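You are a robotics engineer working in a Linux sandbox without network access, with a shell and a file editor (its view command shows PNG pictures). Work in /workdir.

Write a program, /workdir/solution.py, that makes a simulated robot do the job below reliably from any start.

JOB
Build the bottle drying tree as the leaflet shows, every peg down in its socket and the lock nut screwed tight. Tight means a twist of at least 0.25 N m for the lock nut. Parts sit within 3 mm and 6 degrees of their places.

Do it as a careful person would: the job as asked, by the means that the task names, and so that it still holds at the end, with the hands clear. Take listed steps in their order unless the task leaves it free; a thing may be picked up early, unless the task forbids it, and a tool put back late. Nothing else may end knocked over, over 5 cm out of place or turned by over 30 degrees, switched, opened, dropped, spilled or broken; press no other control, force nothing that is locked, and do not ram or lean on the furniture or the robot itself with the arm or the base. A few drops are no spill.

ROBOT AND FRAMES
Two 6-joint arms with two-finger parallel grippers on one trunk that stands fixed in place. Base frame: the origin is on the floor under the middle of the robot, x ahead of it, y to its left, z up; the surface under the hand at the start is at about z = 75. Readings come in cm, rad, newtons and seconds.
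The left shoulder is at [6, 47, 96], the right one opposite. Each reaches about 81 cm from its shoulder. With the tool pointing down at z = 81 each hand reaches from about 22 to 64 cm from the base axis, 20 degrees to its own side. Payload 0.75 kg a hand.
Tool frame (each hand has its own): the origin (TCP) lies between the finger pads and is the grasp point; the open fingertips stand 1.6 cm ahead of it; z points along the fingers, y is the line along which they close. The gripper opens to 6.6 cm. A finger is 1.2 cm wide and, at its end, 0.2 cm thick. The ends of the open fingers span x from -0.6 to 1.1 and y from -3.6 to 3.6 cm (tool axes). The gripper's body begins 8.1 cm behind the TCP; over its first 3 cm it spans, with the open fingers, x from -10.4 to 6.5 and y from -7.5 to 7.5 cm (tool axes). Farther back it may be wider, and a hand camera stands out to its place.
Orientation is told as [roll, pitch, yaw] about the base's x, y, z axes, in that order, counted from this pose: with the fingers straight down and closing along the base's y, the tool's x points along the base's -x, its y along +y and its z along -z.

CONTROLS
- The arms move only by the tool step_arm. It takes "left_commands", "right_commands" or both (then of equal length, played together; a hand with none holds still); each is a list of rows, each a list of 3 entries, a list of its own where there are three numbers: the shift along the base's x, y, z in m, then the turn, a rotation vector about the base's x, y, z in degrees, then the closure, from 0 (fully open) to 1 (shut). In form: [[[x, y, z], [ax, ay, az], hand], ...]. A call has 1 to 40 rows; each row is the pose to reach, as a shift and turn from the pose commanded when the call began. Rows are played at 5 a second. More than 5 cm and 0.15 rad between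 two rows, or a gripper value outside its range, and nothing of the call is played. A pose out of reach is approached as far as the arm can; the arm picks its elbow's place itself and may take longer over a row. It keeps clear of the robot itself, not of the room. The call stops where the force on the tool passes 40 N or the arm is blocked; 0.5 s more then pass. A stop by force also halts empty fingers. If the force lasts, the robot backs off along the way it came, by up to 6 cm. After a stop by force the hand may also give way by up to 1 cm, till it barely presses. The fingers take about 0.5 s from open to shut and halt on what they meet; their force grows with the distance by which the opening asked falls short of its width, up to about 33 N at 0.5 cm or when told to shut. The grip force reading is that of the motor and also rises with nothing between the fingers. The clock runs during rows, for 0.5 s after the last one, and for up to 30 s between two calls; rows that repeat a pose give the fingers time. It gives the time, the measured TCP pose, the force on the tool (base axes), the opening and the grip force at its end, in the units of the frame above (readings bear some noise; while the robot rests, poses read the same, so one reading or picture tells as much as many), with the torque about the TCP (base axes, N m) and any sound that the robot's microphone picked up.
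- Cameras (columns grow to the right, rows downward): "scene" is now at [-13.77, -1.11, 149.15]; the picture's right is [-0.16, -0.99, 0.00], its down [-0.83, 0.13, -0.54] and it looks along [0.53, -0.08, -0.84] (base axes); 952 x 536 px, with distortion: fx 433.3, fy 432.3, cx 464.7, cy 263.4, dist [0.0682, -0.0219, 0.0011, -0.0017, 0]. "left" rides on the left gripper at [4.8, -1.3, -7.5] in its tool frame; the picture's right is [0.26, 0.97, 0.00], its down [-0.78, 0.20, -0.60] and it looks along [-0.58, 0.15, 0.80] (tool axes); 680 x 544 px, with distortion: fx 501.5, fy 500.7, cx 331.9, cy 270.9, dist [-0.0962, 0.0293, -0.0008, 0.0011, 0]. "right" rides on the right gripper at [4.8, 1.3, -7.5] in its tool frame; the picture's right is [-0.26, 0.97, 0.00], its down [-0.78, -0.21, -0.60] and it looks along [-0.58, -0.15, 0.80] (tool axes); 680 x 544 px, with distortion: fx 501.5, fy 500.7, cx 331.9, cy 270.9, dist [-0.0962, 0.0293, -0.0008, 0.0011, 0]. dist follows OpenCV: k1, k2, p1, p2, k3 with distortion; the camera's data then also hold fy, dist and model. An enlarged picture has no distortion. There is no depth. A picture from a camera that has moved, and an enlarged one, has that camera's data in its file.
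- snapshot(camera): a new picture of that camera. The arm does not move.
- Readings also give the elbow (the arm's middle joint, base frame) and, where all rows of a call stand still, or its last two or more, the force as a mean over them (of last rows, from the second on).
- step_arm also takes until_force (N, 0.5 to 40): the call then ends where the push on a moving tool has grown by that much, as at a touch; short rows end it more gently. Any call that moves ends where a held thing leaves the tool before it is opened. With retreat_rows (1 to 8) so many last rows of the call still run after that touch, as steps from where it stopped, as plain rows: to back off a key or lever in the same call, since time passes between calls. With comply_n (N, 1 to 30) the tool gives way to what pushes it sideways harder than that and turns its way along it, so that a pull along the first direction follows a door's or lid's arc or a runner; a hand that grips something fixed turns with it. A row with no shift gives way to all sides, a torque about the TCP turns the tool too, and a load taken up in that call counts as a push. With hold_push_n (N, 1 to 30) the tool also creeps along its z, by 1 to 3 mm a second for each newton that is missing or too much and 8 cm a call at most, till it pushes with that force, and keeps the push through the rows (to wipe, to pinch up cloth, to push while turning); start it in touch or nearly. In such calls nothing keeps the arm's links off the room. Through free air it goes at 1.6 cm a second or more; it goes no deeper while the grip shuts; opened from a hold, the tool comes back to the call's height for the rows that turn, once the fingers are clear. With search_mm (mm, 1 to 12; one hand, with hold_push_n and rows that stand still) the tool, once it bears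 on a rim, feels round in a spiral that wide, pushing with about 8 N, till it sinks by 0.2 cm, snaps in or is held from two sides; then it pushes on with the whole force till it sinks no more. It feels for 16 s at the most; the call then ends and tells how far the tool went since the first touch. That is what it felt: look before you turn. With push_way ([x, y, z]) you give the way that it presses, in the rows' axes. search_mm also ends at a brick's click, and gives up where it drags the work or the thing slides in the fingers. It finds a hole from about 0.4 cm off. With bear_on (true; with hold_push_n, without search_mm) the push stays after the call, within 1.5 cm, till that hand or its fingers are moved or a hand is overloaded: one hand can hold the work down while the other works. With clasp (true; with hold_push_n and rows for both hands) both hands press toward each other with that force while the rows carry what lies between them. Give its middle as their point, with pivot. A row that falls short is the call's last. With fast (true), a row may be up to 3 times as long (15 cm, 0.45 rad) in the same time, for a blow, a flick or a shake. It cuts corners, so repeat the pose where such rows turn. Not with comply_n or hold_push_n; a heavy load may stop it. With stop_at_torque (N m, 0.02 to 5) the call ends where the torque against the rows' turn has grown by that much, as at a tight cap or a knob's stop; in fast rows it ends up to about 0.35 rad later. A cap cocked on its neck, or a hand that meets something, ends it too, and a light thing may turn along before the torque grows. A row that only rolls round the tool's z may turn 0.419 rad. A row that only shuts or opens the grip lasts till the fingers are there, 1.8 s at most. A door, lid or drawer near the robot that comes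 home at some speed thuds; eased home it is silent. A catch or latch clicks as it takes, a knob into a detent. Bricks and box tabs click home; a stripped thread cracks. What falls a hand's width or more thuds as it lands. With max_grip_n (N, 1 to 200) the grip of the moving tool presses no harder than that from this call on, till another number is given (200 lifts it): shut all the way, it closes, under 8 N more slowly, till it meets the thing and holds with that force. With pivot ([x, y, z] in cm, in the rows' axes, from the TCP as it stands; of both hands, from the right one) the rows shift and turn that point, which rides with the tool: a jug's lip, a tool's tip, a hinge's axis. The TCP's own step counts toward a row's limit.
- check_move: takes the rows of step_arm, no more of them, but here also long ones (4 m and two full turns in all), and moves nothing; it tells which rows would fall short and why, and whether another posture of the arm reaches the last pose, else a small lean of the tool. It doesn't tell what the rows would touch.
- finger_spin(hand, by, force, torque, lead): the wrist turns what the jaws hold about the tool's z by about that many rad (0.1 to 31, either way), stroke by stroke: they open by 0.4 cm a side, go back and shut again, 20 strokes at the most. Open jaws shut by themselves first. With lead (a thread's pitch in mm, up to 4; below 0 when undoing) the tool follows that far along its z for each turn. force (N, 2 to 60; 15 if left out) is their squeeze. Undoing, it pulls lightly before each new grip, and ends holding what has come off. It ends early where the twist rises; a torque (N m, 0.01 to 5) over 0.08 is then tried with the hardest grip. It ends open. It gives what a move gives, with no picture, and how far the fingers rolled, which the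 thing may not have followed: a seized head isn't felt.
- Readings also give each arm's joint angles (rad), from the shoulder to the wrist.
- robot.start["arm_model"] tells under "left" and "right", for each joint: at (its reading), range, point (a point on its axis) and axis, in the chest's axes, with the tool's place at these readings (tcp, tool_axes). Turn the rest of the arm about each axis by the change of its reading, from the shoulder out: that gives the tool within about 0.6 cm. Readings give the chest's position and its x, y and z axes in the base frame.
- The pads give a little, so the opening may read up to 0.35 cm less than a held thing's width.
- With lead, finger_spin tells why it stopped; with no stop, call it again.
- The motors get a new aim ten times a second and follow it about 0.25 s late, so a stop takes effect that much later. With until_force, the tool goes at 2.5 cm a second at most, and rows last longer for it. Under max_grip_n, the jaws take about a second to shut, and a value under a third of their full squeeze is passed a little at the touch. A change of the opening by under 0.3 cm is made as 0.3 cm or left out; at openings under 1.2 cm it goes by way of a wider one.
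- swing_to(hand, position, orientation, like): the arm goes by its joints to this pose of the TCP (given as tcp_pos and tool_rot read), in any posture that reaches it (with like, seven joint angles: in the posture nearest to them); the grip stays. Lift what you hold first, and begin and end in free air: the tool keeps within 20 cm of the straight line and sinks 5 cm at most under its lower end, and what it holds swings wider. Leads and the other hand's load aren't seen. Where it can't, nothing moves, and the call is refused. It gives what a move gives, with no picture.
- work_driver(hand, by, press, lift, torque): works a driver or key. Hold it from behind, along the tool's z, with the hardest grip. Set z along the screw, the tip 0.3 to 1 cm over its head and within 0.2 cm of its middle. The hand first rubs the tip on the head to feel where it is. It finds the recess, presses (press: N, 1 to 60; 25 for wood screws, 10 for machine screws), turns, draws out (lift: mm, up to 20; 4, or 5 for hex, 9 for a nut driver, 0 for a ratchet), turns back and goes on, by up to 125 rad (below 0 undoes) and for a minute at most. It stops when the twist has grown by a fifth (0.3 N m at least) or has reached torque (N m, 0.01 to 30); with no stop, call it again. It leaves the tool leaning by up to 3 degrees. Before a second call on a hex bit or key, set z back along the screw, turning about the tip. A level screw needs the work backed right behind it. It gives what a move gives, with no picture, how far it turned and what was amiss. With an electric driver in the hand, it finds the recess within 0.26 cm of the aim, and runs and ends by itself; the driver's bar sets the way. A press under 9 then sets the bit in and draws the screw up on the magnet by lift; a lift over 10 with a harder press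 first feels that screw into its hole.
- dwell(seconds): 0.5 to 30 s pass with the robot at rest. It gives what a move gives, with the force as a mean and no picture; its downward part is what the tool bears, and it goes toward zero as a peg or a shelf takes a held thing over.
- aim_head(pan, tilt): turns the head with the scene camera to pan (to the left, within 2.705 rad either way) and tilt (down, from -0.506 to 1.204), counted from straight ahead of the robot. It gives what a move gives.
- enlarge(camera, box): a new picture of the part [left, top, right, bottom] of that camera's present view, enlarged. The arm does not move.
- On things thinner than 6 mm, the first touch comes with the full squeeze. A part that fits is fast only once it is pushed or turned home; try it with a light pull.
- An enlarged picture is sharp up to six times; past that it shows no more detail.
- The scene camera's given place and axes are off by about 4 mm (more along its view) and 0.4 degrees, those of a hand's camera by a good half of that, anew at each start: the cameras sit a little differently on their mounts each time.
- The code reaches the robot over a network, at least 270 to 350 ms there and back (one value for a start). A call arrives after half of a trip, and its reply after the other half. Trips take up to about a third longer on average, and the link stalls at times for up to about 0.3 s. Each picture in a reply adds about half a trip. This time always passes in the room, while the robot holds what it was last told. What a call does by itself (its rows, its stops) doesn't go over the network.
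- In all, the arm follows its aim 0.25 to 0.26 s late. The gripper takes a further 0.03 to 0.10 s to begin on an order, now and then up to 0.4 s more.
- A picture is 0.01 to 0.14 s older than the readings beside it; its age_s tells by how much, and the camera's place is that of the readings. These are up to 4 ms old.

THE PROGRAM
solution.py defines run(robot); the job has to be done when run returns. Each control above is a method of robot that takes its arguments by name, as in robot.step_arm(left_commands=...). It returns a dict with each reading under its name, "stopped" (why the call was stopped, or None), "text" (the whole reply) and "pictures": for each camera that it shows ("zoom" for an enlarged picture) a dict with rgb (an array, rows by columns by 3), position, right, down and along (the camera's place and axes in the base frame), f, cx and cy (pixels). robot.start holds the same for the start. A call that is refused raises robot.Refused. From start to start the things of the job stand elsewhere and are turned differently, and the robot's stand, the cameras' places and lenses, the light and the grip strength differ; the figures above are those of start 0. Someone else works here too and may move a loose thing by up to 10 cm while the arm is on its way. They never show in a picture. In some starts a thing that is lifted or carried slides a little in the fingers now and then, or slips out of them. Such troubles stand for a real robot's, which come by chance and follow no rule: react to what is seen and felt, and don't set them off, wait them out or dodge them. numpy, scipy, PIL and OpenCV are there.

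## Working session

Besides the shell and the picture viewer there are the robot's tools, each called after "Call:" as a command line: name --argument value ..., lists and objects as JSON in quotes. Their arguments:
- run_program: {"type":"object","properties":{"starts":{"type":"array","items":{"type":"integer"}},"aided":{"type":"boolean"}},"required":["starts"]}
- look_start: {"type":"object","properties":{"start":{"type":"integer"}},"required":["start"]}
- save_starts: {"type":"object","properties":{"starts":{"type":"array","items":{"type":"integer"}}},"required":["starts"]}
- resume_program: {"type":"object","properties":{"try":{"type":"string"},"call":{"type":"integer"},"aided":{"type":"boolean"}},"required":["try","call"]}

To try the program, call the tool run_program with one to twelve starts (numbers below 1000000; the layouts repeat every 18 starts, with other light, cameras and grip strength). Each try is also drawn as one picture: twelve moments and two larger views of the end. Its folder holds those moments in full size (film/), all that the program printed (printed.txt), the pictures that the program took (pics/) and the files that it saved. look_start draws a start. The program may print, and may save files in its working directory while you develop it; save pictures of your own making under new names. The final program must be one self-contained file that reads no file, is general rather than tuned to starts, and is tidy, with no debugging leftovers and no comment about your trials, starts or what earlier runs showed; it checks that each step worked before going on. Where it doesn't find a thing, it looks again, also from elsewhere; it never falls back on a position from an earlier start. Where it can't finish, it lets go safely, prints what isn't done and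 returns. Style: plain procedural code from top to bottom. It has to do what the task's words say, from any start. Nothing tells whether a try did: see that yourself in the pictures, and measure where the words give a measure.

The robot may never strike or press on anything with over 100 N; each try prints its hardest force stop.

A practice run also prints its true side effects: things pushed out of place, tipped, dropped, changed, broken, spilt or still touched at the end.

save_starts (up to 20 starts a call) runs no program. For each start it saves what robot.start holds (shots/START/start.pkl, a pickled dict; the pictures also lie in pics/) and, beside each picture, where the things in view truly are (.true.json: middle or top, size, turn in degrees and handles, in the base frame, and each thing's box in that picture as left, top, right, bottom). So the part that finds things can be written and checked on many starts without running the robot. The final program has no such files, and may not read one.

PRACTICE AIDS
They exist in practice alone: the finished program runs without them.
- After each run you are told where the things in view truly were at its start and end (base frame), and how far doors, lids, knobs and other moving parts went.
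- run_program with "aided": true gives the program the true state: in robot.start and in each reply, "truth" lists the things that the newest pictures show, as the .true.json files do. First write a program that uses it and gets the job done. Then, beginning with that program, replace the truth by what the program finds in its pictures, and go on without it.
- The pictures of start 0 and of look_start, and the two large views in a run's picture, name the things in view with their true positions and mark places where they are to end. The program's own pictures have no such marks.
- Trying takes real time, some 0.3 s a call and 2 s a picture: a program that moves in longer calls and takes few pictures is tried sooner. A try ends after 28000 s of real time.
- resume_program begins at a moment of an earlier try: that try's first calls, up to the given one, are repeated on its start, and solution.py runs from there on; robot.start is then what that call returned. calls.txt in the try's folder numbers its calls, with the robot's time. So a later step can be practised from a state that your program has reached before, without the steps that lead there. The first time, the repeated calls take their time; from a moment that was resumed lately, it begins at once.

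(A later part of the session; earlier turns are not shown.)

```bash
cd /workdir; for s in 6 3; do echo "== $s"; grep -E "TRIAL|LIFT|TRAY|carried|NUT|stroke|PLAN|TROUBLE|REPLY" runs/020_start$s/log.txt | cut -c15-200; done
```

```text
== 6
PLAN nut right 55.0 88.70518465799115 -11.294815342008818
NUT down [-0.05  0.11 22.95  0.25 -0.96 -1.28]
NUT seen [-0.04  0.   22.9   0.1  -0.99 -1.32]
NUT turned [ -0.03   0.19  22.94  -0.2    0.08 -10.99]
NUT seen [  0.02  -0.01  22.81   0.12   0.31 -11.21]
NUT 0 [-0.01 -0.03 22.82  0.07  0.75 -0.  ] 0.80 tray [57.79 -5.19 76.07] -1.2
stroke right tcp [ 57.23  -5.16 102.52] miss [-0.01 -0.1   0.93] [-0.33 -0.92 -0.06] F [-18.1, -23.4, 3.1] M [-0.04, 0.04, 0.27] w 4.39 lead [ 1  9 -9 12  0 12] ++--+-
NUT 1 [-0.02 -0.03 22.78  0.14  0.24 -0.  ] 0.78 tray [57.69 -5.15 76.08] -1.0
stroke right tcp [ 57.19  -4.85 101.58] miss [0.05 0.15 0.02] [ 0.13 -0.22 -0.01] F [-18.5, -24.7, -0.1] M [0.15, 0.0, 0.2] w 4.45 lead [  1   0 -11   0   3   7] ++--+-
NUT 2 [-0.03 -0.04 22.72  0.08  0.3  -0.  ] 0.77 tray [57.63 -4.86 76.09] -3.0
stroke right tcp [ 57.2   -4.82 101.43] miss [ 0.13 -0.12 -0.09] [-0.1   0.03 -0.41] F [-18.8, -26.4, -0.1] M [0.17, -0.04, 0.24] w 4.39 lead [  6 -10  -2   0  -2   6] ++--+-
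NUT 3 [-0.02 -0.02 22.67  0.04 -0.11 -0.  ] 0.77 tray [57.59 -4.82 76.1 ] -2.7
stroke right tcp [ 57.04  -4.64 101.41] miss [ 0.01  0.02 -0.07] [-0.23 -0.05 -0.33] F [-18.2, -23.8, -0.6] M [0.01, 0.08, 0.23] w 4.43 lead [ 3 -9  0  2 -4 10] ++--+-
NUT 4 [-0.01 -0.02 22.61  0.08 -0.01 -0.  ] 0.74 tray [57.48 -4.65 76.1 ] -3.1
stroke right tcp [ 56.91  -4.62 101.41] miss [-0.01 -0.15 -0.01] [-0.22 -0.12 -0.13] F [-18.3, -25.0, -0.1] M [0.17, 0.12, 0.23] w 4.41 lead [  5   9 -34   5  11  -8] ++--+-
NUT 5 [-0.01 -0.03 22.55  0.15  0.46 -0.  ] 0.77 tray [57.34 -4.62 76.12] -2.4
stroke right tcp [ 56.85  -4.52 101.13] miss [ 0.07 -0.08 -0.24] [ 0.09  0.08 -0.07] F [-19.2, -26.3, 0.2] M [0.39, -0.09, 0.23] w 4.43 lead [  6   5 -31   0  11 -14] ++--+-
NUT 6 [-0.01 -0.04 22.5   0.11  0.28 -0.  ] 0.75 tray [57.19 -4.51 76.12] -1.5
stroke right tcp [ 56.37  -4.07 100.48] miss [-0.26  0.25 -0.84] [ 0.49  0.79 -0.22] F [-20.2, -26.8, -0.3] M [0.45, -0.01, 0.23] w 4.31 lead [  0  -7 -26 -13  10 -14] ++--+-
NUT 7 [-0.03 -0.03 22.44  0.   -0.1  -0.  ] 0.79 tray [57.03 -4.17 76.12] -2.6
stroke right tcp [ 56.22  -3.98 100.97] miss [-0.25  0.02 -0.3 ] [ 0.18  0.59 -0.24] F [-20.9, -27.0, -0.9] M [0.36, -0.01, 0.22] w 4.41 lead [  2   5 -28  -4   3 -12] ++--+-
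NUT 8 [-0.05 -0.01 22.38  0.16 -0.07  0.  ] 0.77 tray [56.53 -4.03 76.13] -0.2
stroke right tcp [ 55.89  -3.77 101.1 ] miss [-0.07  0.09 -0.11] [-0.19  0.04  0.5 ] F [-16.3, -25.5, 0.6] M [0.2, 0.04, 0.22] w 4.43 lead [  6   8 -33   3  16  -1] ++--+-
NUT 9 [-0.07 -0.01 22.31  0.18  0.47 -0.  ] 0.78 tray [56.43 -3.85 76.15] -0.7
stroke right tcp [ 55.76  -3.53 101.12] miss [-0.12  0.15 -0.04] [-0.24  0.06  0.42] F [-19.4, -27.1, -0.1] M [0.2, -0.04, 0.19] w 4.43 lead [  3   4 -25  -6   6   4] ++--+-
NUT 10 [-0.08  0.01 22.26 -0.03  0.05  0.  ] 0.74 tray [56.31 -3.57 76.15] -1.6
stroke right tcp [ 55.48  -3.12 100.76] miss [-0.29  0.29 -0.35] [-0.02  0.35  0.26] F [-17.9, -23.8, -0.2] M [0.2, 0.03, 0.25] w 4.43 lead [ -3   2 -24  -9   8   2] ++--+-
NUT 11 [-0.08 -0.   22.2  -0.02  0.36  0.  ] 0.77 tray [56.23 -3.19 76.16] -3.8
stroke right tcp [ 55.94  -3.38 100.7 ] miss [ 0.24 -0.34 -0.36] [-0.17  0.4  -0.45] F [-15.5, -24.8, -0.5] M [0.31, 0.03, 0.24] w 4.39 lead [  9  -8 -12  -6   2   0] ++--+-
NUT 12 [-0.06  0.   22.15  0.    0.02 -0.  ] 0.73 tray [56.21 -3.35 76.16] -4.6
stroke right tcp [ 55.83  -3.48 100.86] miss [ 0.16 -0.28 -0.15] [-0.19  0.28 -0.66] F [-18.7, -25.5, 1.0] M [0.42, -0.1, 0.22] w 4.43 lead [  6 -18  14  -5 -13   0] ++--+-
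NUT 13 [-0.06 -0.01 22.1   0.02 -0.05 -0.  ] 0.73 tray [56.31 -3.51 76.17] -5.7
stroke right tcp [ 55.71  -3.46 100.76] miss [-0.06 -0.1  -0.21] [-0.24  0.17 -0.07] F [-19.5, -26.8, -0.2] M [0.21, -0.06, 0.23] w 4.41 lead [  2   9 -34  -2  10  -6] ++--+-
NUT 14 [-0.05 -0.   22.05 -0.02 -0.02 -0.  ] 0.74 tray [56.3  -3.5  76.17] -5.9
stroke right tcp [ 55.88  -3.5  100.97] miss [ 0.12 -0.15  0.05] [-0.15  0.03 -0.03] F [-2.1, -4.0, 3.5] M [0.19, 0.02, 0.18] w 4.45 lead [ 5  0 -8 -3  4 -2] ++--+-
NUT 15 [-0.04 -0.01 21.99 -0.1   0.03 -0.  ] 0.76 tray [56.28 -3.49 76.17] -5.9
stroke right tcp [ 55.51  -3.26 100.83] miss [-0.22  0.08 -0.03] [-0.41  0.22  0.32] F [-20.9, -27.3, -0.1] M [0.32, -0.05, 0.22] w 4.41 lead [ -2   0 -12  -3   0  -5] ++--+-
NUT 16 [-0.09 -0.   21.91 -0.    0.37  0.  ] 0.74 tray [55.96 -3.35 76.17] -3.4
stroke right tcp [ 55.28  -3.25 100.69] miss [-0.14 -0.04 -0.09] [-0.19  0.15 -0.18] F [-18.9, -26.5, 0.3] M [0.12, -0.06, 0.2] w 4.45 lead [  2   4 -15  -1   3  -2] ++--+-
NUT 17 [-0.1   0.02 21.88 -0.08 -0.47 -0.  ] 0.77 tray [55.92 -3.3  76.17] -3.5
stroke right tcp [ 55.37  -3.3  100.55] miss [-0.01 -0.14 -0.21] [ 0.14  0.23 -0.43] F [-17.6, -26.2, 0.1] M [0.16, 0.14, 0.23] w 4.41 lead [  4   2 -22   1   7  -8] ++--+-
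NUT 18 [-0.07  0.01 21.81 -0.05  0.   -0.  ] 0.72 tray [55.92 -3.33 76.18] -4.2
stroke right tcp [ 55.42  -3.32 100.66] miss [ 0.04 -0.14 -0.03] [ 0.03 -0.04 -0.01] F [-17.9, -26.1, 0.8] M [0.16, 0.04, 0.2] w 4.45 lead [  4  13 -39   5  17  -9] ++--+-
NUT 19 [-0.05 -0.   21.75  0.02  0.73  0.  ] 0.76 tray [55.92 -3.33 76.18] -4.1
stroke right tcp [ 55.37  -3.27 100.57] miss [-0.01 -0.09 -0.06] [-0.23  0.4   0.09] F [-17.2, -25.8, -0.5] M [0.11, -0.15, 0.24] w 4.41 lead [  4   3 -17  -3   6   5] ++--+-
NUT 20 [-0.03 -0.02 21.7  -0.07  0.33  0.  ] 0.70 tray [55.85 -3.29 76.19] -4.1
stroke right tcp [ 55.18  -2.81 100.5 ] miss [-0.12  0.33 -0.08] [-1.02  0.26  1.8 ] F [-16.7, -24.7, -0.6] M [0.24, -0.2, 1.19] w 4.43 lead [  0   8 -30  -1  22  23] ++--+-
NUT 21 [-0.05  0.01 21.65  0.08  0.6  -0.  ] 0.78 tray [55.64 -2.85 76.19] 1.0
stroke right tcp [ 55.06  -2.5  100.27] miss [-0.04  0.2  -0.28] [-1.15  0.3   1.17] F [-15.3, -25.5, -1.0] M [0.15, -0.01, 1.04] w 4.12 lead [  0  -3 -16   1  13  24] ++--+-
NUT 22 [-0.05  0.01 21.65  0.08  0.6  -0.  ] 0.30 tray [55.64 -2.85 76.19] 1.0
== 3
LIFT 2 [-0.11 -0.05  0.1 ] [2.2, 4.3, -4.1]
LIFT 4 [-0.14 -0.    0.11] [0.3, 0.3, -8.1]
LIFT 6 [-0.15  0.04  0.12] [-0.9, -1.5, -11.2]
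LIFT 8 [-0.14  0.09  0.19] [-3.5, -4.1, -12.0]
LIFT 10 [-0.12  0.17  0.26] [0.3, 1.1, -10.5]
LIFT 12 [-0.07  0.24  0.33] [6.7, 7.4, -11.9]
carried right tcp [ 47.13 -15.3  100.01] miss [-0.1   0.29  0.93] [ 0.82 -0.49 -0.26] F [-17.2, -6.3, -7.2] M [0.26, -0.02, -0.29] w 0.89 lead [ -6 -13 -17   4  -5 -13] -+-++-
TRAY [ 47.09 -15.22  76.01] 90.3 0.8840244238805561
LIFT 4 [-0.07  0.09  0.69] [-10.0, -9.3, 0.5]
carried right tcp [ 47.06 -15.5   99.73] miss [0.01 0.12 0.64] [ 0.69 -0.24 -0.72] F [-15.5, -5.4, 0.1] M [0.06, -0.13, -0.27] w 0.89 lead [ -4  -1 -17   1   4 -14] -+-++-
TRAY [ 47.04 -15.19  76.02] 90.3 0.8807993001166631
LIFT 6 [-0.02  0.03  0.06] [-0.2, -0.1, -13.7]
carried right tcp [ 47.02 -15.56  99.83] miss [0.04 0.03 0.74] [ 0.81 -0.21 -0.63] F [-14.8, -6.1, -3.7] M [0.19, -0.14, -0.32] w 0.89 lead [  0  -5 -11  -1  -3 -10] -+-++-
TRAY [ 47.05 -15.13  76.03] 88.4 0.8907634076163854
LIFT 8 [-0.11 -0.02  0.12] [2.9, 2.5, -9.1]
carried right tcp [ 47.08 -15.52  99.83] miss [0.08 0.   0.73] [ 0.36 -0.46 -0.51] F [-14.0, -6.7, -3.0] M [0.05, -0.16, -0.28] w 0.89 lead [ -1  -7 -12  10   2 -14] -+-++-
TRAY [ 47.08 -15.16  76.02] 88.6 0.8702633725892116
```

```bash
cd /workdir; cat w/e11.py; cat src/00_head.py src/10_shapes.py src/15_arm_model.py
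```

```text
def rel(job,part):
    P=inv(pose_of(job,job['base']))@pose_of(job,part); return np.r_[P[:3,3],np.array([*P[:2,2],wrap(heading(P[:3,0]),np.pi/2)])/DEG]
def exp_ring(job):
    arm=job['arms']['right']; kind='ring'; H=SIZE['post_h']; rng=np.random.default_rng(START)
    part,grip,yaw=plan_sleeve(job,arm,kind); watch(job,job['arms']['left'],on_post(job,SIZE['stud_h'],0)[:3,3]); pick(job,arm,part,grip,OPENING,3)
    for n in range(15):
        v='DEF'[n%3]
        if n%3==0: off=frame(np.r_[rng.normal(size=2)*0.06,0],rot(Z*rng.uniform(-7,7)*DEG))
        travel(job,arm,tool_for(job,arm,part,on_post(job,SIZE['stud_h']+1.2,yaw)))
        loosen(job,part,doubt([.1,.1,.2],[1,1,3])); loosen(job,job['base'],doubt([.1,.1,.01],[.02,.02,2])); look_at_held(job,arm,part)
        pads=pads_on(job,arm,part)
        hover(job,arm,part,on_post(job,H+0.7,yaw)@off); point=(inv(pose_of(job,arm))@pose_of(job,part))[:3,3]
        Q=lambda h,t=0: backward('right',tool_for(job,arm,part,on_post(job,h,yaw)@off@spin(Z*t*DEG)))
        P=lambda h,t,f: Q(h,t)+give('right',Q(h,t),-f*Z,point)
        res=[]; t=0
        if v=='E':
            for t in (0,3,-3,6,-6,9,-9):
                if t: glide(job,arm,[Q(H+0.4,t),Q(H+0.8,t),Q(H+0.8,t),Q(H+0.65,t),Q(H+0.5,t)],free=False)
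                glide(job,arm,[Q(H+0.3,t),Q(H+0.1,t),P(H,t,2),P(H,t,4),P(H,t,6),P(H,t,8)],free=False)
                res.append(rel(job,part)[:3]-H*Z)
                if res[-1][2]<-0.55: break
        else:
            glide(job,arm,[Q(H+0.3),Q(H+0.1),P(H,0,2)],free=False); res.append(rel(job,part)[:3]-H*Z)
            set_grip(job,arm,0,max_grip_n=3 if v=='D' else 7); g=job['reply']['right_gripper_force']
            glide(job,arm,[P(H,0,f) for f in (3,4,5,6,7,8,9,10)],free=False); res.append(rel(job,part)[:3]-H*Z)
            set_grip(job,arm,0,max_grip_n=200)
            glide(job,arm,[P(H-0.6,0,f) for f in (8,10)],free=False); res.append(rel(job,part)[:3]-H*Z); t=g
        log('TRIAL',v,off[:2,3],'%.0f'%(rotvec(off)[2]/DEG),'OK' if res[-1][2]<(-0.55 if v=='E' else -1.3) else 'FAIL',t,*res[-3:],'tray %.1f'%(heading(pose_of(job,job['base'])[:3,0])/DEG),'pads',pads[:3,3])
        go(job,arm,frame((H+1.8-rel(job,part)[2])*Z)@pose_of(job,arm),free=False)
def exp_tray(job):
    arm=job['arms']['right']; base=job['base']
    watch(job,job['arms']['left'],on_post(job,10,0)[:3,3],34)
    for force in (None,4,6,8):
        mid=heading(pose_of(job,base)[:3,3]-shoulder('right')); tool=lambda a,B=pose_of(job,base)[:3,3]: frame(B)@grip_at(22.5,mid+a*DEG,35*DEG)
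        set_grip(job,arm,2.6); travel(job,arm,tool(-45)@frame(-2*Z)); go(job,arm,tool(-45)); settle(job,arm,tool(-45),0.1,PAD,3); set_grip(job,arm,0); z0=pose_of(job,arm)[2,3]
        q=backward('right',tool(-45))
        for f in ([2,4,6,8,10,12,14] if force is None else [force]):
            glide(job,arm,[q+give('right',q,f*Z,PAD)]*2,free=False); log('LIFT',f,pose_of(job,arm)[:3,3]-tool(-45)[:3,3],job['reply']['right_force'])
            if pose_of(job,arm)[2,3]>z0+0.25: break
        path=[backward('right',tool(a)) for a in np.linspace(-45,45,24)]
        glide(job,arm,[q+give('right',q,f*Z,PAD) for q in path],free=False); status(job,arm,tool(45),'carried')
        glide(job,arm,[path[-1]+give('right',path[-1],g*Z,PAD) for g in (f/2,0,-1)],free=False); set_grip(job,arm,2.6); go(job,arm,pose_of(job,arm)@frame(-3*Z))
        y0=heading(pose_of(job,base)[:3,0]); attach(job,base,job['board'],pose_of(job,base)@spin(Z*90*DEG),doubt([.5,.5,.02],[.1,.1,5]))
        find_turn(job,look(job,'left'),range(-40,41,5)); observe(job,['left','scene'],on_post(job,10,0)[:3,3],15); log('TRAY',pose_of(job,base)[:3,3],'%.1f'%(wrap(heading(pose_of(job,base)[:3,0])-y0)/DEG),base['match'])
def exp_nut(job):
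    base=job['base']; S=SIZE['stud_h']; nut=[t for t in job['things'] if t['kind']=='nut'][0]
    for h in SIDE: travel(job,job['arms'][h],rest_pose(h))
    arm,grip,tilt=plan_nut(job,nut); hand=arm['hand']; first,last=stroke_range(job,surroundings(job,arm),S-0.3,tilt); log('PLAN nut',hand,tilt/DEG,first/DEG,last/DEG)
    pick(job,arm,nut,grip,OPENING,4)
    az=heading(-(inv(pose_of(job,nut))@pose_of(job,arm))[:3,0]); yaw=first-az-heading(pose_of(job,base)[:3,0]); span=first-last
    travel(job,arm,tool_for(job,arm,nut,on_post(job,S+1.5,yaw)))
    watch(job,job['arms']['left' if hand=='right' else 'right'],on_post(job,S,0)[:3,3],32)
    look_at_held(job,arm,nut); hover(job,arm,nut,on_post(job,S+0.4,yaw)); look_at_held(job,arm,nut); hover(job,arm,nut,on_post(job,S+0.3,yaw))
    checkpoint(job,'nut_over'); point=(inv(pose_of(job,arm))@pose_of(job,nut))[:3,3]
    Q=lambda h,a=0: backward(hand,tool_for(job,arm,nut,on_post(job,h,yaw-a)))
    press(job,arm,[Q(S)]*10,-6*Z,point); log('NUT down',rel(job,nut)); look_at_held(job,arm,nut); log('NUT seen',rel(job,nut))
    h=rel(job,nut)[2]
    glide(job,arm,[Q(h,a)+give(hand,Q(h,a),-5*Z,point) for a in np.linspace(0,span,24)],free=False)
    log('NUT turned',rel(job,nut)); look_at_held(job,arm,nut); log('NUT seen',rel(job,nut)); h=rel(job,nut)[2]
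    glide(job,arm,[Q(h,span)]*2,free=False)
    set_grip(job,arm,NUT_OPENING); attach(job,nut,base,on_post(job,h,0),doubt([0.05,0.05,0.2],[2,2,0.1]))
    for n in range(26):
        tool=lambda a: backward(hand,nut_tool(job,h,a,tilt))
        glide(job,arm,[tool(a) for a in np.linspace(last,first,18)])
        y0=heading(pose_of(job,base)[:3,0])
        loosen(job,nut,doubt([0.03,0.03,0.2],[1.5,1.5,0.1])); loosen(job,base,doubt([0.1,0.1,0.01],[0.05,0.05,4])); ok=observe(job,['left','right']); h=rel(job,nut)[2]
        log('NUT',n,rel(job,nut),'%.2f'%nut['match'],'tray',pose_of(job,base)[:3,3],'%.1f'%(heading(pose_of(job,base)[:3,0])/DEG))
        if not ok or abs(heading(pose_of(job,base)[:3,0])-y0)>10*DEG: break
        settle(job,arm,nut_tool(job,h,first,tilt),0.15,PAD,tries=2); set_grip(job,arm,0)
        if arm['width']<3.8: break
        glide(job,arm,[tool(a)+give(hand,tool(a),-3*Z,PAD) for a in np.linspace(first,last,22)],free=False); status(job,arm,nut_tool(job,h,last,tilt),'stroke')
        set_grip(job,arm,NUT_OPENING)
    go(job,arm,pose_of(job,arm)@frame(-5*Z))
def run(robot):
    job=new_job(robot)
    try:
        survey(job); log('survey')
        calibrate(job,job['arms']['right']); travel(job,job['arms']['right'],rest_pose('right'))
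        calibrate(job,job['arms']['left'])
        {0:exp_nut,6:exp_nut,2:exp_ring,4:exp_ring,3:exp_tray}[START](job)
    except Trouble as e: log('TROUBLE',e); print(e)
"""Builds the bottle drying tree. Lengths are in cm, angles in rad, poses are 4 x 4 matrices."""
import itertools

import cv2
import numpy as np
from scipy.linalg import block_diag
from scipy.spatial import ConvexHull
from scipy.spatial.distance import cdist
from scipy.spatial.transform import Rotation

DEG = np.pi / 180
X, Y, Z = np.eye(3)


# ---------------------------------------------------------------- geometry

def unit(v):
    return np.asarray(v, float) / np.linalg.norm(v, axis=-1, keepdims=True)


def norm(v):
    return float(np.linalg.norm(v))


def rot(vector):
    return cv2.Rodrigues(np.asarray(vector, float))[0]


def rotvec(matrix):
    return Rotation.from_matrix(matrix[:3, :3]).as_rotvec()


def frame(position=(0, 0, 0), axes=np.eye(3)):
    pose = np.eye(4)
    pose[:3, :3], pose[:3, 3] = axes, position
    return pose


def spin(vector):
    return frame(axes=rot(vector))


def inv(pose):
    return frame(-pose[:3, 3] @ pose[:3, :3], pose[:3, :3].T)


def place(pose, points):
    return np.asarray(points, float) @ pose[:3, :3].T + pose[:3, 3]


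def nudge(pose, twist):
    """The pose shifted by twist[:3] and turned about its own origin by twist[3:], in base axes."""
    return frame(pose[:3, 3] + twist[:3], rot(twist[3:]) @ pose[:3, :3])


def twist_to(start, goal):
    return np.r_[goal[:3, 3] - start[:3, 3], rotvec(goal[:3, :3] @ start[:3, :3].T)]


def angle(a, b):
    return float(np.arccos(np.clip(unit(a) @ unit(b), -1, 1)))


def wrap(value, period=2 * np.pi):
    return (value + period / 2) % period - period / 2


def heading(vector):
    return float(np.arctan2(vector[1], vector[0]))


def turn_onto(a, b):
    """The least rotation that takes direction a to direction b."""
    axis = np.cross(a, b)
    return rot(axis / max(norm(axis), 1e-9) * angle(a, b))


# ---------------------------------------------------------------- the parts' shapes
# A shape holds edge samples (point, tangent and, on a tube's outline, its signed radius),
# convex solids (as planes) that hide what lies behind them, and balls to keep the hands off.

SIZE = dict(hub_r=2.0, hub_h=4.6, ring_r=1.85, ring_h=2.0, hole=1.03,
            lean=35 * DEG, mouth_out=4.0, mouth_up=2.91, socket_len=2.7, socket_r=0.95, bore_r=0.76,
            peg_r=0.6, tray_r=11.17, rim=0.4, rim_h=2.0, floor_h=0.55, collar_r=2.6, collar_h=2.0,
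            post=1.0, post_h=21.4, bevel=0.25, stud_r=0.47, stud_h=23.1,
            nut_r=2.25, nut_h=2.97, neck_r=1.67, neck_h=1.67, nut_bevel=0.3,
            rack_h=1.9, board_x=26.0, board_y=38.0, board_h=1.2)
PEG_LENGTH = {"long": 11.5, "short": 8.0}
FACES = 14


def circle(centre, axis, radius, count):
    turn = np.arange(count) * 2 * np.pi / count
    flat = np.c_[np.cos(turn), np.sin(turn), np.zeros(count)]
    return centre + radius * flat @ turn_onto(Z, axis).T


def hull(points):
    """The planes of the points' convex hull, padded to a common count."""
    planes = np.unique(ConvexHull(points).equations.round(5), axis=0)
    return planes[np.minimum(np.arange(FACES + 2), len(planes) - 1)]


def line_edges(a, b, step, radius=0.0):
    count = max(2, round(norm(np.subtract(b, a)) / step))
    share = (np.arange(count)[:, None] + 0.5) / count
    return np.c_[a + share * np.subtract(b, a), np.tile([*unit(np.subtract(b, a)), radius, step], (count, 1))]


def loop_edges(corners, step):
    return np.vstack([line_edges(a, b, step) for a, b in zip(corners, np.roll(corners, 1, 0))])


def circle_edges(centre, axis, radius, step):
    points = circle(centre, axis, radius, round(2 * np.pi * radius / step))
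    return np.c_[points, unit(np.cross(axis, points - centre)), np.tile([0, step], (len(points), 1))]


def make_shape(edges=(), solids=(), balls=()):
    return {"edges": np.vstack([np.zeros((0, 8)), *edges]),
            "solids": np.reshape(solids, (-1, FACES + 2, 4)),
            "balls": np.vstack([np.zeros((0, 4)), *balls])}


def join(*shapes):
    return {key: np.concatenate([shape[key] for shape in shapes]) for key in shapes[0]}


def moved(shape, pose):
    edges, solids, balls = (shape[key].copy() for key in ("edges", "solids", "balls"))
    edges[:, :3], edges[:, 3:6] = place(pose, edges[:, :3]), edges[:, 3:6] @ pose[:3, :3].T
    solids[..., :3] = solids[..., :3] @ pose[:3, :3].T
    solids[..., 3] -= solids[..., :3] @ pose[:3, 3]
    balls[:, :3] = place(pose, balls[:, :3])
    return {"edges": edges, "solids": solids, "balls": balls}


def tube(low, high, radius, step=0.25, ends=(True, True)):
    """An upright cylinder between two heights."""
    edges = [line_edges(low * Z, high * Z, step, side * radius) for side in (-1, 1)]
    edges += [circle_edges(z * Z, Z, radius, step) for z, shown in zip((low, high), ends) if shown]
    solid = hull(np.vstack([circle(z * Z, Z, radius, FACES) for z in (low, high)]))
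    ball = min(radius, 0.6, (high - low) / 2)
    heights = np.linspace(low + ball, high - ball, max(2, round((high - low) / 0.7)))
    rings = [circle(z * Z, Z, radius - ball, max(1, round(8 * (radius - ball)))) for z in heights]
    return make_shape(edges, [solid], [np.c_[ring, np.full(len(ring), ball)] for ring in rings])


def square(half, z):
    return np.array([[half, half, z], [-half, half, z], [-half, -half, z], [half, -half, z]])


def sleeve(radius, height):
    """A spacer ring or a hub's body; the origin is in the middle of its underside."""
    holes = [loop_edges(square(SIZE["hole"], z), 0.15) for z in (0, height)]
    return join(tube(0.08, height - 0.03, radius), make_shape(holes))


def socket_pose(colour, index):
    """A socket's mouth on its hub, with z pointing out of it."""
    turn = spin(Z * (index * 90 + (45 if colour == "green" else 0)) * DEG)
    return turn @ frame([SIZE["mouth_out"], 0, SIZE["mouth_up"]], rot(Y * SIZE["lean"]))


def hub_shape(colour):
    socket = join(tube(-SIZE["socket_len"], 0, SIZE["socket_r"], 0.2),
                  make_shape([circle_edges(0 * Z, Z, SIZE["bore_r"], 0.15)]))
    return join(sleeve(SIZE["hub_r"], SIZE["hub_h"]), *[moved(socket, socket_pose(colour, i)) for i in range(4)])


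def ring_shape():
    return sleeve(SIZE["ring_r"], SIZE["ring_h"])


def peg_shape(length):
    """A peg; the origin is in the middle of its lower end."""
    return tube(0.1, length - 0.1, SIZE["peg_r"], 0.25)


def nut_shape():
    top, neck, radius, bevel = (SIZE[key] for key in ("nut_h", "neck_h", "nut_r", "nut_bevel"))
    return join(tube(0, neck, SIZE["neck_r"], ends=(True, False)), tube(neck, top - bevel, radius),
                make_shape([circle_edges(top * Z, Z, radius - bevel, 0.25)]))


def base_shape():
    """The tray with its square post; the origin is in the middle of its underside."""
    radius, rim, half, top, bevel = (SIZE[key] for key in ("tray_r", "rim_h", "post", "post_h", "bevel"))
    foot, shoulder, crown = square(half, SIZE["collar_h"]), square(half, top), square(half - bevel, top + bevel)
    edges = [circle_edges(z * Z, Z, r, 0.7) for z, r in ((0.13, radius), (rim, radius), (rim, radius - SIZE["rim"]))]
    edges += [line_edges(a, b, 0.35) for a, b in zip(foot, shoulder)]
    edges += [loop_edges(foot, 0.25), loop_edges(shoulder, 0.15)]
    wall = np.c_[circle((rim - 0.4) * Z, Z, radius - 0.3, 90), np.full(90, 0.4)]
    post = np.c_[np.linspace(SIZE["collar_h"] * Z, (top - 1) * Z, 24), np.full(24, 1.4 * half)]
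    floor = hull(np.vstack([circle(z * Z, Z, radius, FACES) for z in (0, SIZE["floor_h"])]))
    return join(make_shape(edges, [floor, hull(np.vstack([foot, shoulder, crown]))], [wall, post]),
                tube(SIZE["floor_h"], SIZE["collar_h"] - 0.28, SIZE["collar_r"], 0.3),
                tube(top + bevel, SIZE["stud_h"], SIZE["stud_r"], 0.2, (False, True)))


def box_corners(xs, ys, zs):
    return np.array([[x, y, z] for x in xs for y in ys for z in zs], float)


def slab(half_x, half_y, low, high, step):
    """A box about the z axis, with balls along its upper edges."""
    loops = [square(1.0, z) * [half_x, half_y, 1] for z in (low, high)]
    ball = min((high - low) / 2, 0.6)
    rim = loop_edges(square(1.0, high - ball) * [half_x - ball, half_y - ball, 1], 1.2)[:, :3]
    return make_shape([loop_edges(loop, step) for loop in loops], [hull(np.vstack(loops))], [np.c_[rim, np.full(len(rim), ball)]])


def rack_holes(kind):
    return [np.array([x, y, 0]) for x in ((-2.75, 2.75) if kind == "long" else (0,)) for y in (-6.6, -2.2, 2.2, 6.6)]


def rack_shape(kind):
    return slab(4.35 if kind == "long" else 1.55, 8.5, 0, SIZE["rack_h"], 0.5)


def leaflet_shape():
    """The sheet, leaning back; the origin is in the middle of its foot."""
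    grid = np.array([[x, y, -0.8, 0.8] for x in np.linspace(-14.5, 14.5, 15) for y in np.linspace(-20.5, 20.5, 21)])
    sheet = join(slab(14.85, 21, -0.3, 0, 1.2), make_shape(balls=[grid]))
    return moved(sheet, spin(-Y * 61 * DEG) @ frame([14.85, 0, 0]))


def gripper_blocks(hand, width):
    """The corners of the gripper's convex blocks in its tool frame; the fingers come first."""
    blocks = []
    for side in (-1, 1):
        tip = box_corners((-0.6, 0.6), side * (width / 2 + np.array([0, 0.2])), [1.6])
        heel = box_corners((-3.0, 2.7), side * (width / 2 + np.array([0.5, 2.6])), [-4.9, -7.5])
        blocks.append(np.vstack([tip, heel]))
    lens = 1.3 * SIDE[hand]
    return blocks + [box_corners((-3.0, 2.7), (-7.5, 7.5), (-7.4, -10.5)),
                     box_corners((-4.3, 1.8), (-2.5, 2.5), (-8.1, -22)),
                     box_corners((-11.8, -4), (-2.2, 2.2), (-9, -13.8)),
                     box_corners((2.7, 5.9), (lens - 1, lens + 1), (-6.7, -8.9))]



# ---------------------------------------------------------------- the arms' model

SIDE = {"left": -1, "right": 1}
UPPER, BEND, FORE, HAND = 30.585, 0.196, 30.0, 19.98
LOWEST = np.array([-2.9, -1.7, 0.48, -2.95, 0.28, -2.95])
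HIGHEST = np.array([2.9, 1.17, 2.75, 2.95, 2.1, 2.95])
TOOL_DOWN = np.diag([-1.0, 1.0, -1.0])


def shoulder(hand):
    return np.array([6.0, -47.0 * SIDE[hand], 96.0])


def links(hand, joints):
    """The tool's pose, and each joint's axis and a point on it."""
    swing = rot(Z * SIDE[hand] * joints[0])
    fore = swing @ rot(Y * (joints[1] + joints[2]))
    rolled = fore @ rot(Z * SIDE[hand] * joints[3])
    axes = rolled @ rot(Y * joints[4]) @ rot(Z * SIDE[hand] * joints[5])
    elbow = shoulder(hand) + UPPER * (swing @ rot(Y * (joints[1] + BEND)))[:, 2]
    wrist = elbow + FORE * fore[:, 2]
    ways = [SIDE[hand] * Z, swing[:, 1], swing[:, 1], SIDE[hand] * fore[:, 2], rolled[:, 1], SIDE[hand] * axes[:, 2]]
    return frame(wrist + HAND * axes[:, 2], axes), np.array(ways), np.array([shoulder(hand)] * 2 + [elbow] + [wrist] * 3)


def forward(hand, joints):
    return links(hand, joints)[0]


def backward(hand, pose):
    """The joint angles for a tool pose, with the elbow up and the wrist bent forward."""
    wrist = pose[:3, 3] - HAND * pose[:3, 2] - shoulder(hand)
    bend = np.arccos(np.clip((wrist @ wrist - UPPER ** 2 - FORE ** 2) / (2 * UPPER * FORE), -1, 1))
    lift = np.arctan2(norm(wrist[:2]), wrist[2]) - np.arctan2(FORE * np.sin(bend), UPPER + FORE * np.cos(bend))
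    rest = (rot(Z * heading(wrist)) @ rot(Y * (lift + bend))).T @ pose[:3, :3]
    return np.array([SIDE[hand] * heading(wrist), lift - BEND, bend + BEND, SIDE[hand] * heading(rest[:, 2]),
                     np.arccos(np.clip(rest[2, 2], -1, 1)), SIDE[hand] * np.arctan2(rest[2, 1], -rest[2, 0])])


def tool_axes(azimuth, tilt):
    """The fingers point down, lifted by tilt toward the azimuth, and close level; the camera is below."""
    return rot(Z * azimuth) @ rot(Y * (np.pi - tilt))


def weight_torques(hand, joints):
    """How hard the arm's own weight turns each joint, in N m."""
    tool, ways, points = links(hand, joints)
    masses = np.array([0.8, 0.6, 1.0])
    middles = np.array([(points[1] + points[2]) / 2, (points[2] + points[3]) / 2, points[3] + 9 * tool[:3, 2]])
    return np.array([0.0981 * masses[first:] @ np.cross(middles[first:] - point, -Z) @ way
                     for first, way, point in zip((0, 0, 1, 2, 2, 2), ways, points)])


def give(hand, joints, force, point):
    """How far each joint yields to a force, in N, at a point of the tool."""
    tool, ways, points = links(hand, joints)
    return np.array([6, 3.9, 2, 6, 7, 20]) * (np.cross(ways, place(tool, point) - points) @ force) / 1e5


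def friction_lag(hand, joints, ways):
    """How far each joint's aim has to lie from the joint to keep it going this way (+1 or -1)."""
    torques = weight_torques(hand, joints)
    sag = -torques * [0, 3.4, 1.7, 5, 6, 0]
    drag = np.array([2.3, 7.8, 7.8, 1.8, 2.6, 2.0]) + np.abs(torques) * [0, 1.6, 0, 0, 0, 0]
    return (sag + ways * drag) / 1000
```

```bash
cd /workdir; cat src/18_belief.py src/20_vision.py
```

```text
# ---------------------------------------------------------------- what is believed
# One Kalman filter holds the arms' joint errors, the cameras' mounts and the poses of all things.
# An item has six numbers in it: a shift and a turn from its anchor, which rides on its parent.

def doubt(shift, turn, pivot=np.eye(4)):
    """A pose's covariance from its errors along (cm) and about (degrees) the axes of a frame on it."""
    axes = pivot[:3, :3]
    both = np.block([[axes, np.cross(pivot[:3, 3], axes.T).T], [0 * axes, axes]])
    return both @ np.diag(np.r_[np.ones(3) * shift, np.ones(3) * turn * DEG] ** 2) @ both.T


def new_slot(job, cov):
    count = len(job["mean"])
    job["mean"], job["cov"] = np.r_[job["mean"], np.zeros(6)], block_diag(job["cov"], cov)
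    return slice(count, count + 6)


def clear_slot(job, slot, cov):
    job["mean"][slot], job["cov"][slot], job["cov"][:, slot] = 0, 0, 0
    job["cov"][slot, slot] = cov


def new_item(job, parent, anchor, cov, **fields):
    return dict(fields, parent=parent, anchor=anchor, slot=new_slot(job, cov))


def attach(job, item, parent, pose, cov):
    """Starts the item anew at this pose, riding on the parent."""
    item.update(parent=parent, anchor=inv(pose_of(job, parent)) @ pose)
    clear_slot(job, item["slot"], cov)


def loosen(job, item, cov):
    job["cov"][item["slot"], item["slot"]] += cov


def joint_error(job, arm):
    return job["mean"][arm["offset"]] + job["mean"][arm["wobble"]]


def joints_of(job, arm):
    return arm["read"] + joint_error(job, arm)


def pose_of(job, item):
    if item is None:
        return np.eye(4)
    if "hand" in item:
        return forward(item["hand"], joints_of(job, item))
    twist = job["mean"][item["slot"]]
    return pose_of(job, item["parent"]) @ item["anchor"] @ frame(twist[:3], rot(twist[3:]))


def screws(job, item):
    """How the item moves (at the base's origin, and its turn) with each of the filter's numbers."""
    if item is None:
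        return np.zeros((6, len(job["mean"])))
    if "hand" in item:
        motion = screws(job, None)
        _, ways, points = links(item["hand"], joints_of(job, item))
        motion[:, item["offset"]] = motion[:, item["wobble"]] = np.c_[np.cross(points, ways), ways].T
        return motion
    motion = screws(job, item["parent"])
    ways = (pose_of(job, item["parent"]) @ item["anchor"])[:3, :3].T
    motion[:, item["slot"]] = np.block([[ways, 0 * ways], [np.cross(pose_of(job, item)[:3, 3], ways), ways]]).T
    return motion


def scatter(job, item, other, point):
    """The error to expect, along each base axis, between two items at a point."""
    motion = screws(job, item) - screws(job, other)
    motion = motion[:3] + np.cross(motion[3:].T, point).T
    return np.sqrt(np.diag(motion @ job["cov"] @ motion.T))


# ---------------------------------------------------------------- fitting shapes to pictures

def told_pose(picture):
    left, _, right = np.linalg.svd(np.array([picture["right"], picture["down"], picture["along"]]).T)
    return frame(picture["position"], left @ right)


def make_view(job, camera, picture):
    """A picture as seen from the camera's mount, with the solids of the arms that stand in the way."""
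    rgb = np.asarray(picture["rgb"])
    return {"camera": camera, "rgb": rgb,
            "soft": cv2.GaussianBlur(rgb.astype(np.float32), (0, 0), 0.9),
            "focal": np.array([picture["f"], picture.get("fy", picture["f"])]),
            "centre": np.array([picture["cx"], picture["cy"]]),
            "dist": np.array(picture.get("dist", np.zeros(5)), float),
            "screens": np.concatenate([arm_solids(job, arm, camera["parent"] is arm) for arm in job["arms"].values()]),
            "pose": pose_of(job, camera)}


def arm_solids(job, arm, fingers_only):
    tool, _, points = links(arm["hand"], joints_of(job, arm))
    blocks = [place(tool, block) for block in gripper_blocks(arm["hand"], arm["width"])]
    for a, b in zip(points[1:3], points[2:4]):
        blocks.append(np.vstack([circle(end, unit(b - a), 4, 6) for end in (a, b)]))
    return np.array([hull(block) for block in (blocks[:2] if fingers_only else blocks)])


def project(view, points):
    """The points' pixels and depths."""
    local = place(inv(view["pose"]), np.atleast_2d(points))
    depth = np.maximum(local[:, 2], 1e-3)
    x, y = np.clip(local[:, :2] / depth[:, None], -1.8, 1.8).T
    k1, k2, p1, p2, k3 = view["dist"]
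    r2 = x * x + y * y
    gain = 1 + k1 * r2 + k2 * r2 ** 2 + k3 * r2 ** 3
    bent = np.c_[x * gain + 2 * p1 * x * y + p2 * (r2 + 2 * x * x), y * gain + 2 * p2 * x * y + p1 * (r2 + 2 * y * y)]
    return bent * view["focal"] + view["centre"], depth


def sight_line(view, pixel):
    matrix = np.array([[view["focal"][0], 0, view["centre"][0]], [0, view["focal"][1], view["centre"][1]], Z])
    flat = cv2.undistortPoints(np.array([[pixel]], float), matrix, view["dist"])[0, 0]
    return view["pose"][:3, :3] @ unit([*flat, 1])


def at_height(view, pixel, z):
    eye, way = view["pose"][:3, 3], sight_line(view, pixel)
    return eye + way * (z - eye[2]) / way[2]


def inside(view, pixels, border=4):
    return np.all((pixels > border) & (pixels < np.array(view["rgb"].shape[1::-1]) - 1 - border), axis=-1)


def hidden(points, eye, solids):
    """Which points have a solid between them and the eye."""
    near = np.einsum("spk,nk->snp", solids[..., :3], points) + solids[:, None, :, 3] + 0.02
    far = (solids[..., :3] @ eye + solids[..., 3] + 0.02)[:, None]
    cross = near / np.where(np.abs(near - far) < 1e-9, 1e-9, near - far)
    enter = np.where(near > far, cross, 0).max(2, initial=0)
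    leave = np.where(near <= far, cross, 1).min(2, initial=1)
    return np.any(enter < leave, axis=0)


def outline(view, shape, pose, keep=slice(None)):
    """A shape's edge samples in the view: points, pixels, normals, depths and lengths in pixels."""
    edges = shape["edges"][keep]
    points, along, radius = place(pose, edges[:, :3]), edges[:, 3:6] @ pose[:3, :3].T, edges[:, 6:7]
    to_eye = view["pose"][:3, 3] - points
    to_eye -= along * np.sum(to_eye * along, 1, keepdims=True)
    reach = np.linalg.norm(to_eye, axis=1, keepdims=True) + 1e-9
    cosine = np.minimum(np.abs(radius) / reach, 1)
    points = points + (np.abs(radius) * cosine * to_eye + radius * np.sqrt(1 - cosine ** 2) * np.cross(along, to_eye)) / reach
    pixels, depth = project(view, points)
    run = (project(view, points + 0.01 * along)[0] - pixels) * 100
    length = np.linalg.norm(run, axis=1) + 1e-9
    return points, pixels, run[:, ::-1] * [1, -1] / length[:, None], depth, length * edges[:, 7]


def in_front(job, view, thing):
    """The solids that may hide some of the thing: its own, the arms' and those of things in line with it."""
    eye, solids, cones = view["pose"][:3, 3], [view["screens"]], []
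    others = [thing] + [other for other in job["things"] if other is not thing]
    if thing["parent"] is not None and "shape" in thing["parent"]:
        others.append(thing["parent"])
    for other in others:
        pose, points = pose_of(job, other), other["shape"]["edges"][:, :3]
        middle, size = place(pose, points.mean(0)) - eye, np.linalg.norm(points - points.mean(0), axis=1).max() + 1
        cones.append((middle, np.arcsin(min(1, size / norm(middle)))))
        if angle(middle, cones[0][0]) < cones[-1][1] + cones[0][1]:
            solids.append(moved(other["shape"], pose)["solids"])
    return np.concatenate(solids)


def shown(job, view, thing):
    """The numbers of the thing's edge samples that the view shows; black doesn't show before the black arms."""
    points, pixels, _, depth, _ = outline(view, thing["shape"], pose_of(job, thing))
    keep, eye = np.flatnonzero(inside(view, pixels) & (depth > 2)), view["pose"][:3, 3]
    if COLOUR.get(thing["kind"]) == "black":
        inner = np.linalg.norm(thing["shape"]["edges"][keep, :2], axis=1) < 1.5
        keep = keep[inner & (thing["shape"]["edges"][keep, 6] == 0) | ~hidden(3 * points[keep] - 2 * eye, eye, view["screens"])]
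    return keep[~hidden(points[keep], eye, in_front(job, view, thing))] if len(keep) else keep


def pixel_pull(view, points, pixels, ways, depth):
    """How far each pixel goes along its way as its point is moved by a screw."""
    pull = np.c_[ways * view["focal"], -np.sum(ways * (pixels - view["centre"]), 1)] / depth[:, None]
    pull = pull @ view["pose"][:3, :3].T
    return np.c_[pull, np.cross(points, pull)]


def sample(image, pixels):
    pixels = pixels.astype(np.float32)
    return cv2.remap(image, pixels[..., 0], pixels[..., 1], cv2.INTER_LINEAR, borderMode=cv2.BORDER_REPLICATE)


def seek_edges(view, pixels, normals, spread):
    """For each sample: how far along its normal the likeliest edge lies, and how clear it is (0 to 1)."""
    half = int(2.5 * spread) + 3
    steps = np.arange(-half, half + 1.0)
    line = pixels[:, None] + steps[:, None] * normals[:, None]
    across = (normals[:, ::-1] * [1.5, -1.5])[:, None]
    middle, before, after = (sample(view["soft"], line + side * across) for side in (0, -1, 1))
    light = cv2.blur(middle.mean(2), (9, 1))[:, 1:-1] + 25
    profile = (middle + before + after) / 3
    slope = np.linalg.norm(profile[:, 2:] - profile[:, :-2], axis=2) / light
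    slant = np.linalg.norm(after - before, axis=2)[:, 1:-1] / light
    centre, left, right = slope[:, 1:-1], slope[:, :-2], slope[:, 2:]
    clear = np.clip(centre - 0.8 * slant[:, 1:-1] - 0.03, 0, None)
    clear = np.where((centre >= left) & (centre > right), clear / (clear + 0.1), 0)
    best = np.argmax(clear * np.exp(-0.5 * (steps[2:-2] / spread) ** 2), axis=1)
    at = np.arange(len(best)), best
    shift = 0.5 * (right[at] - left[at]) / np.maximum(2 * centre[at] - left[at] - right[at], 1e-6)
    return steps[2:-2][best] + np.clip(shift, -0.5, 0.5), clear[at]


def edge_maps(view):
    """For eight directions of an edge's normal, how much each pixel looks like such an edge; at half size."""
    if "maps" not in view:
        light = cv2.blur(view["soft"].mean(2), (9, 9))[..., None] + 25
        du, dv = (cv2.Sobel(view["soft"], -1, *order, scale=0.25) / light for order in ((1, 0), (0, 1)))
        uu, uv, vv = (du * du).sum(2), (du * dv).sum(2), (dv * dv).sum(2)
        maps = []
        for turn in np.arange(8) * np.pi / 8:
            c, s = np.float32(np.cos(turn)), np.float32(np.sin(turn))
            across = np.sqrt(np.maximum(c * c * uu + 2 * c * s * uv + s * s * vv, 0))
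            along = np.sqrt(np.maximum(uu + vv - across ** 2, 0))
            edge = (across - 1.5 * along).clip(-0.1, None) / (across + along + 0.15)
            maps.append(cv2.GaussianBlur(edge, (0, 0), 1.8)[::2, ::2])
        view["maps"] = np.array(maps)
    return view["maps"]


def follow(job, views):
    for view in views:
        view["pose"] = pose_of(job, view["camera"])


def search(job, view, things, cov):
    """Tries the things' outlines wherever the doubt lets them be, and moves the belief to the best place.

    Gives the score there and the doubt that is left."""
    samples = []
    for thing in things:
        points, pixels, normals, depth, length = outline(view, thing["shape"], pose_of(job, thing), shown(job, view, thing))
        motion = screws(job, thing) - screws(job, view["camera"])
        pulls = np.stack([pixel_pull(view, points, pixels, way + 0 * pixels, depth) @ motion for way in np.eye(2)], 1)
        samples.append((pixels, normals, length, pulls))
    pixels, normals, length, pulls = (np.concatenate(part) for part in zip(*samples))
    if len(pixels) < 8:
        return 0.0, cov
    few = np.searchsorted(np.cumsum(length), (np.arange(200) + 0.5) / 200 * length.sum())
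    pixels, normals, pulls = pixels[few], normals[few], pulls[few]
    spread = pulls @ np.linalg.cholesky(cov)
    common, own = spread.mean(0), spread - spread.mean(0)
    wander = common @ common.T + 4 * np.eye(2)
    reach = int(min(1.6 * np.sqrt(np.linalg.eigvalsh(wander)[1]), 70))
    bend = np.sqrt(np.mean(np.sum(np.einsum("nk,nkm->nm", normals, own) ** 2, 1)))
    draws = np.random.default_rng(0).normal(size=(int(min(1 + bend ** 3 / 4, 200)), own.shape[2]))
    draws[0] = 0
    shifts = 2 * np.stack(np.mgrid[-reach:reach + 1, -reach:reach + 1][::-1], -1)
    odds = np.float32(-0.004 * np.einsum("vui,ij,vuj->vu", shifts, np.linalg.inv(wander), shifts))
    maps = np.pad(edge_maps(view), ((0, 0), (reach, reach), (reach, reach)))
    bins = np.round(np.arctan2(normals[:, 1], normals[:, 0]) * 8 / np.pi).astype(int) % 8
    best, gaps = -1.0, None
    for draw in draws:
        bent, scores = pixels + own @ draw, np.zeros_like(odds)
        seen = inside(view, bent, 1)
        for (u, v), way in zip(np.round(bent[seen] / 2).astype(int), bins[seen]):
            scores += maps[way, v:v + 2 * reach + 1, u:u + 2 * reach + 1]
        scores = scores / len(bins) + odds
        if scores.max() > best:
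            best, gaps = float(scores.max()), bent - pixels + shifts.reshape(-1, 2)[scores.argmax()]
    rows = np.einsum("nk,nkm->nm", normals, pulls) / 20
    gain = np.linalg.solve(rows @ cov @ rows.T + np.eye(len(rows)), rows @ cov).T
    job["mean"] = job["mean"] + gain @ np.sum(gaps * normals, 1) / 20
    cov = cov - gain @ rows @ cov
    return best, (cov + cov.T) / 2


def fit(job, views, groups, spreads=(5, 4, 3, 2, 1.5, 1.2)):
    """Finds the belief under which the edges of the things meet those in the views.

    The groups of things are searched for one after the other. The filter stays as it is till
    the result is adopted. Each thing gets its "match": the share of its edges in view that were met."""
    prior, cov, things = job["mean"].copy(), job["cov"], [thing for group in groups for thing in group]
    for view in views:
        for group in groups:
            follow(job, views)
            cov = search(job, view, group, cov)[1]
    stiff = np.linalg.inv(job["cov"])
    for turn, spread in enumerate(spreads):
        follow(job, views)
        if turn % 3 == 0:
            pairs = [(view, thing, keep) for view in views for thing in things for keep in [shown(job, view, thing)] if len(keep)]
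        terms = []
        for view, thing, keep in pairs:
            points, pixels, normals, depth, length = outline(view, thing["shape"], pose_of(job, thing), keep)
            terms.append((screws(job, thing) - screws(job, view["camera"]), pixel_pull(view, points, pixels, normals, depth),
                          length, *seek_edges(view, pixels, normals, spread)))
        step = np.zeros(len(prior))
        for _ in range(4):
            total, pull = stiff.copy(), stiff @ (prior - job["mean"])
            for motion, rows, length, gap, clear in terms:
                miss = (gap - rows @ (motion @ step)) / (0.6 * spread)
                trust = clear * np.minimum(length / 15, 1) / (1 + miss ** 2) ** 2 / (0.6 * spread) ** 2
                total += motion.T @ (rows.T @ (rows * trust[:, None])) @ motion
                pull += motion.T @ (rows.T @ (gap * trust))
            step = np.linalg.solve(total, pull)
        job["mean"] = job["mean"] + step
    for thing in things:
        mine = [term[2:] for term, pair in zip(terms, pairs) if pair[1] is thing]
        thing["seen"] = sum(length.sum() for length, _, _ in mine)
        met = sum(length @ (np.minimum(clear * 2, 1) * (np.abs(gap) < 1.8)) for length, gap, clear in mine)
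        thing["match"] = met / max(thing["seen"], 1)
    cov = np.linalg.inv(total)
    result = {"mean": job["mean"], "cov": (cov + cov.T) / 2, "surprise": (job["mean"] - prior) @ stiff @ (job["mean"] - prior)}
    job["mean"] = prior
    follow(job, views)
    return result


def adopt(job, result):
    job["mean"], job["cov"] = result["mean"], result["cov"]
```

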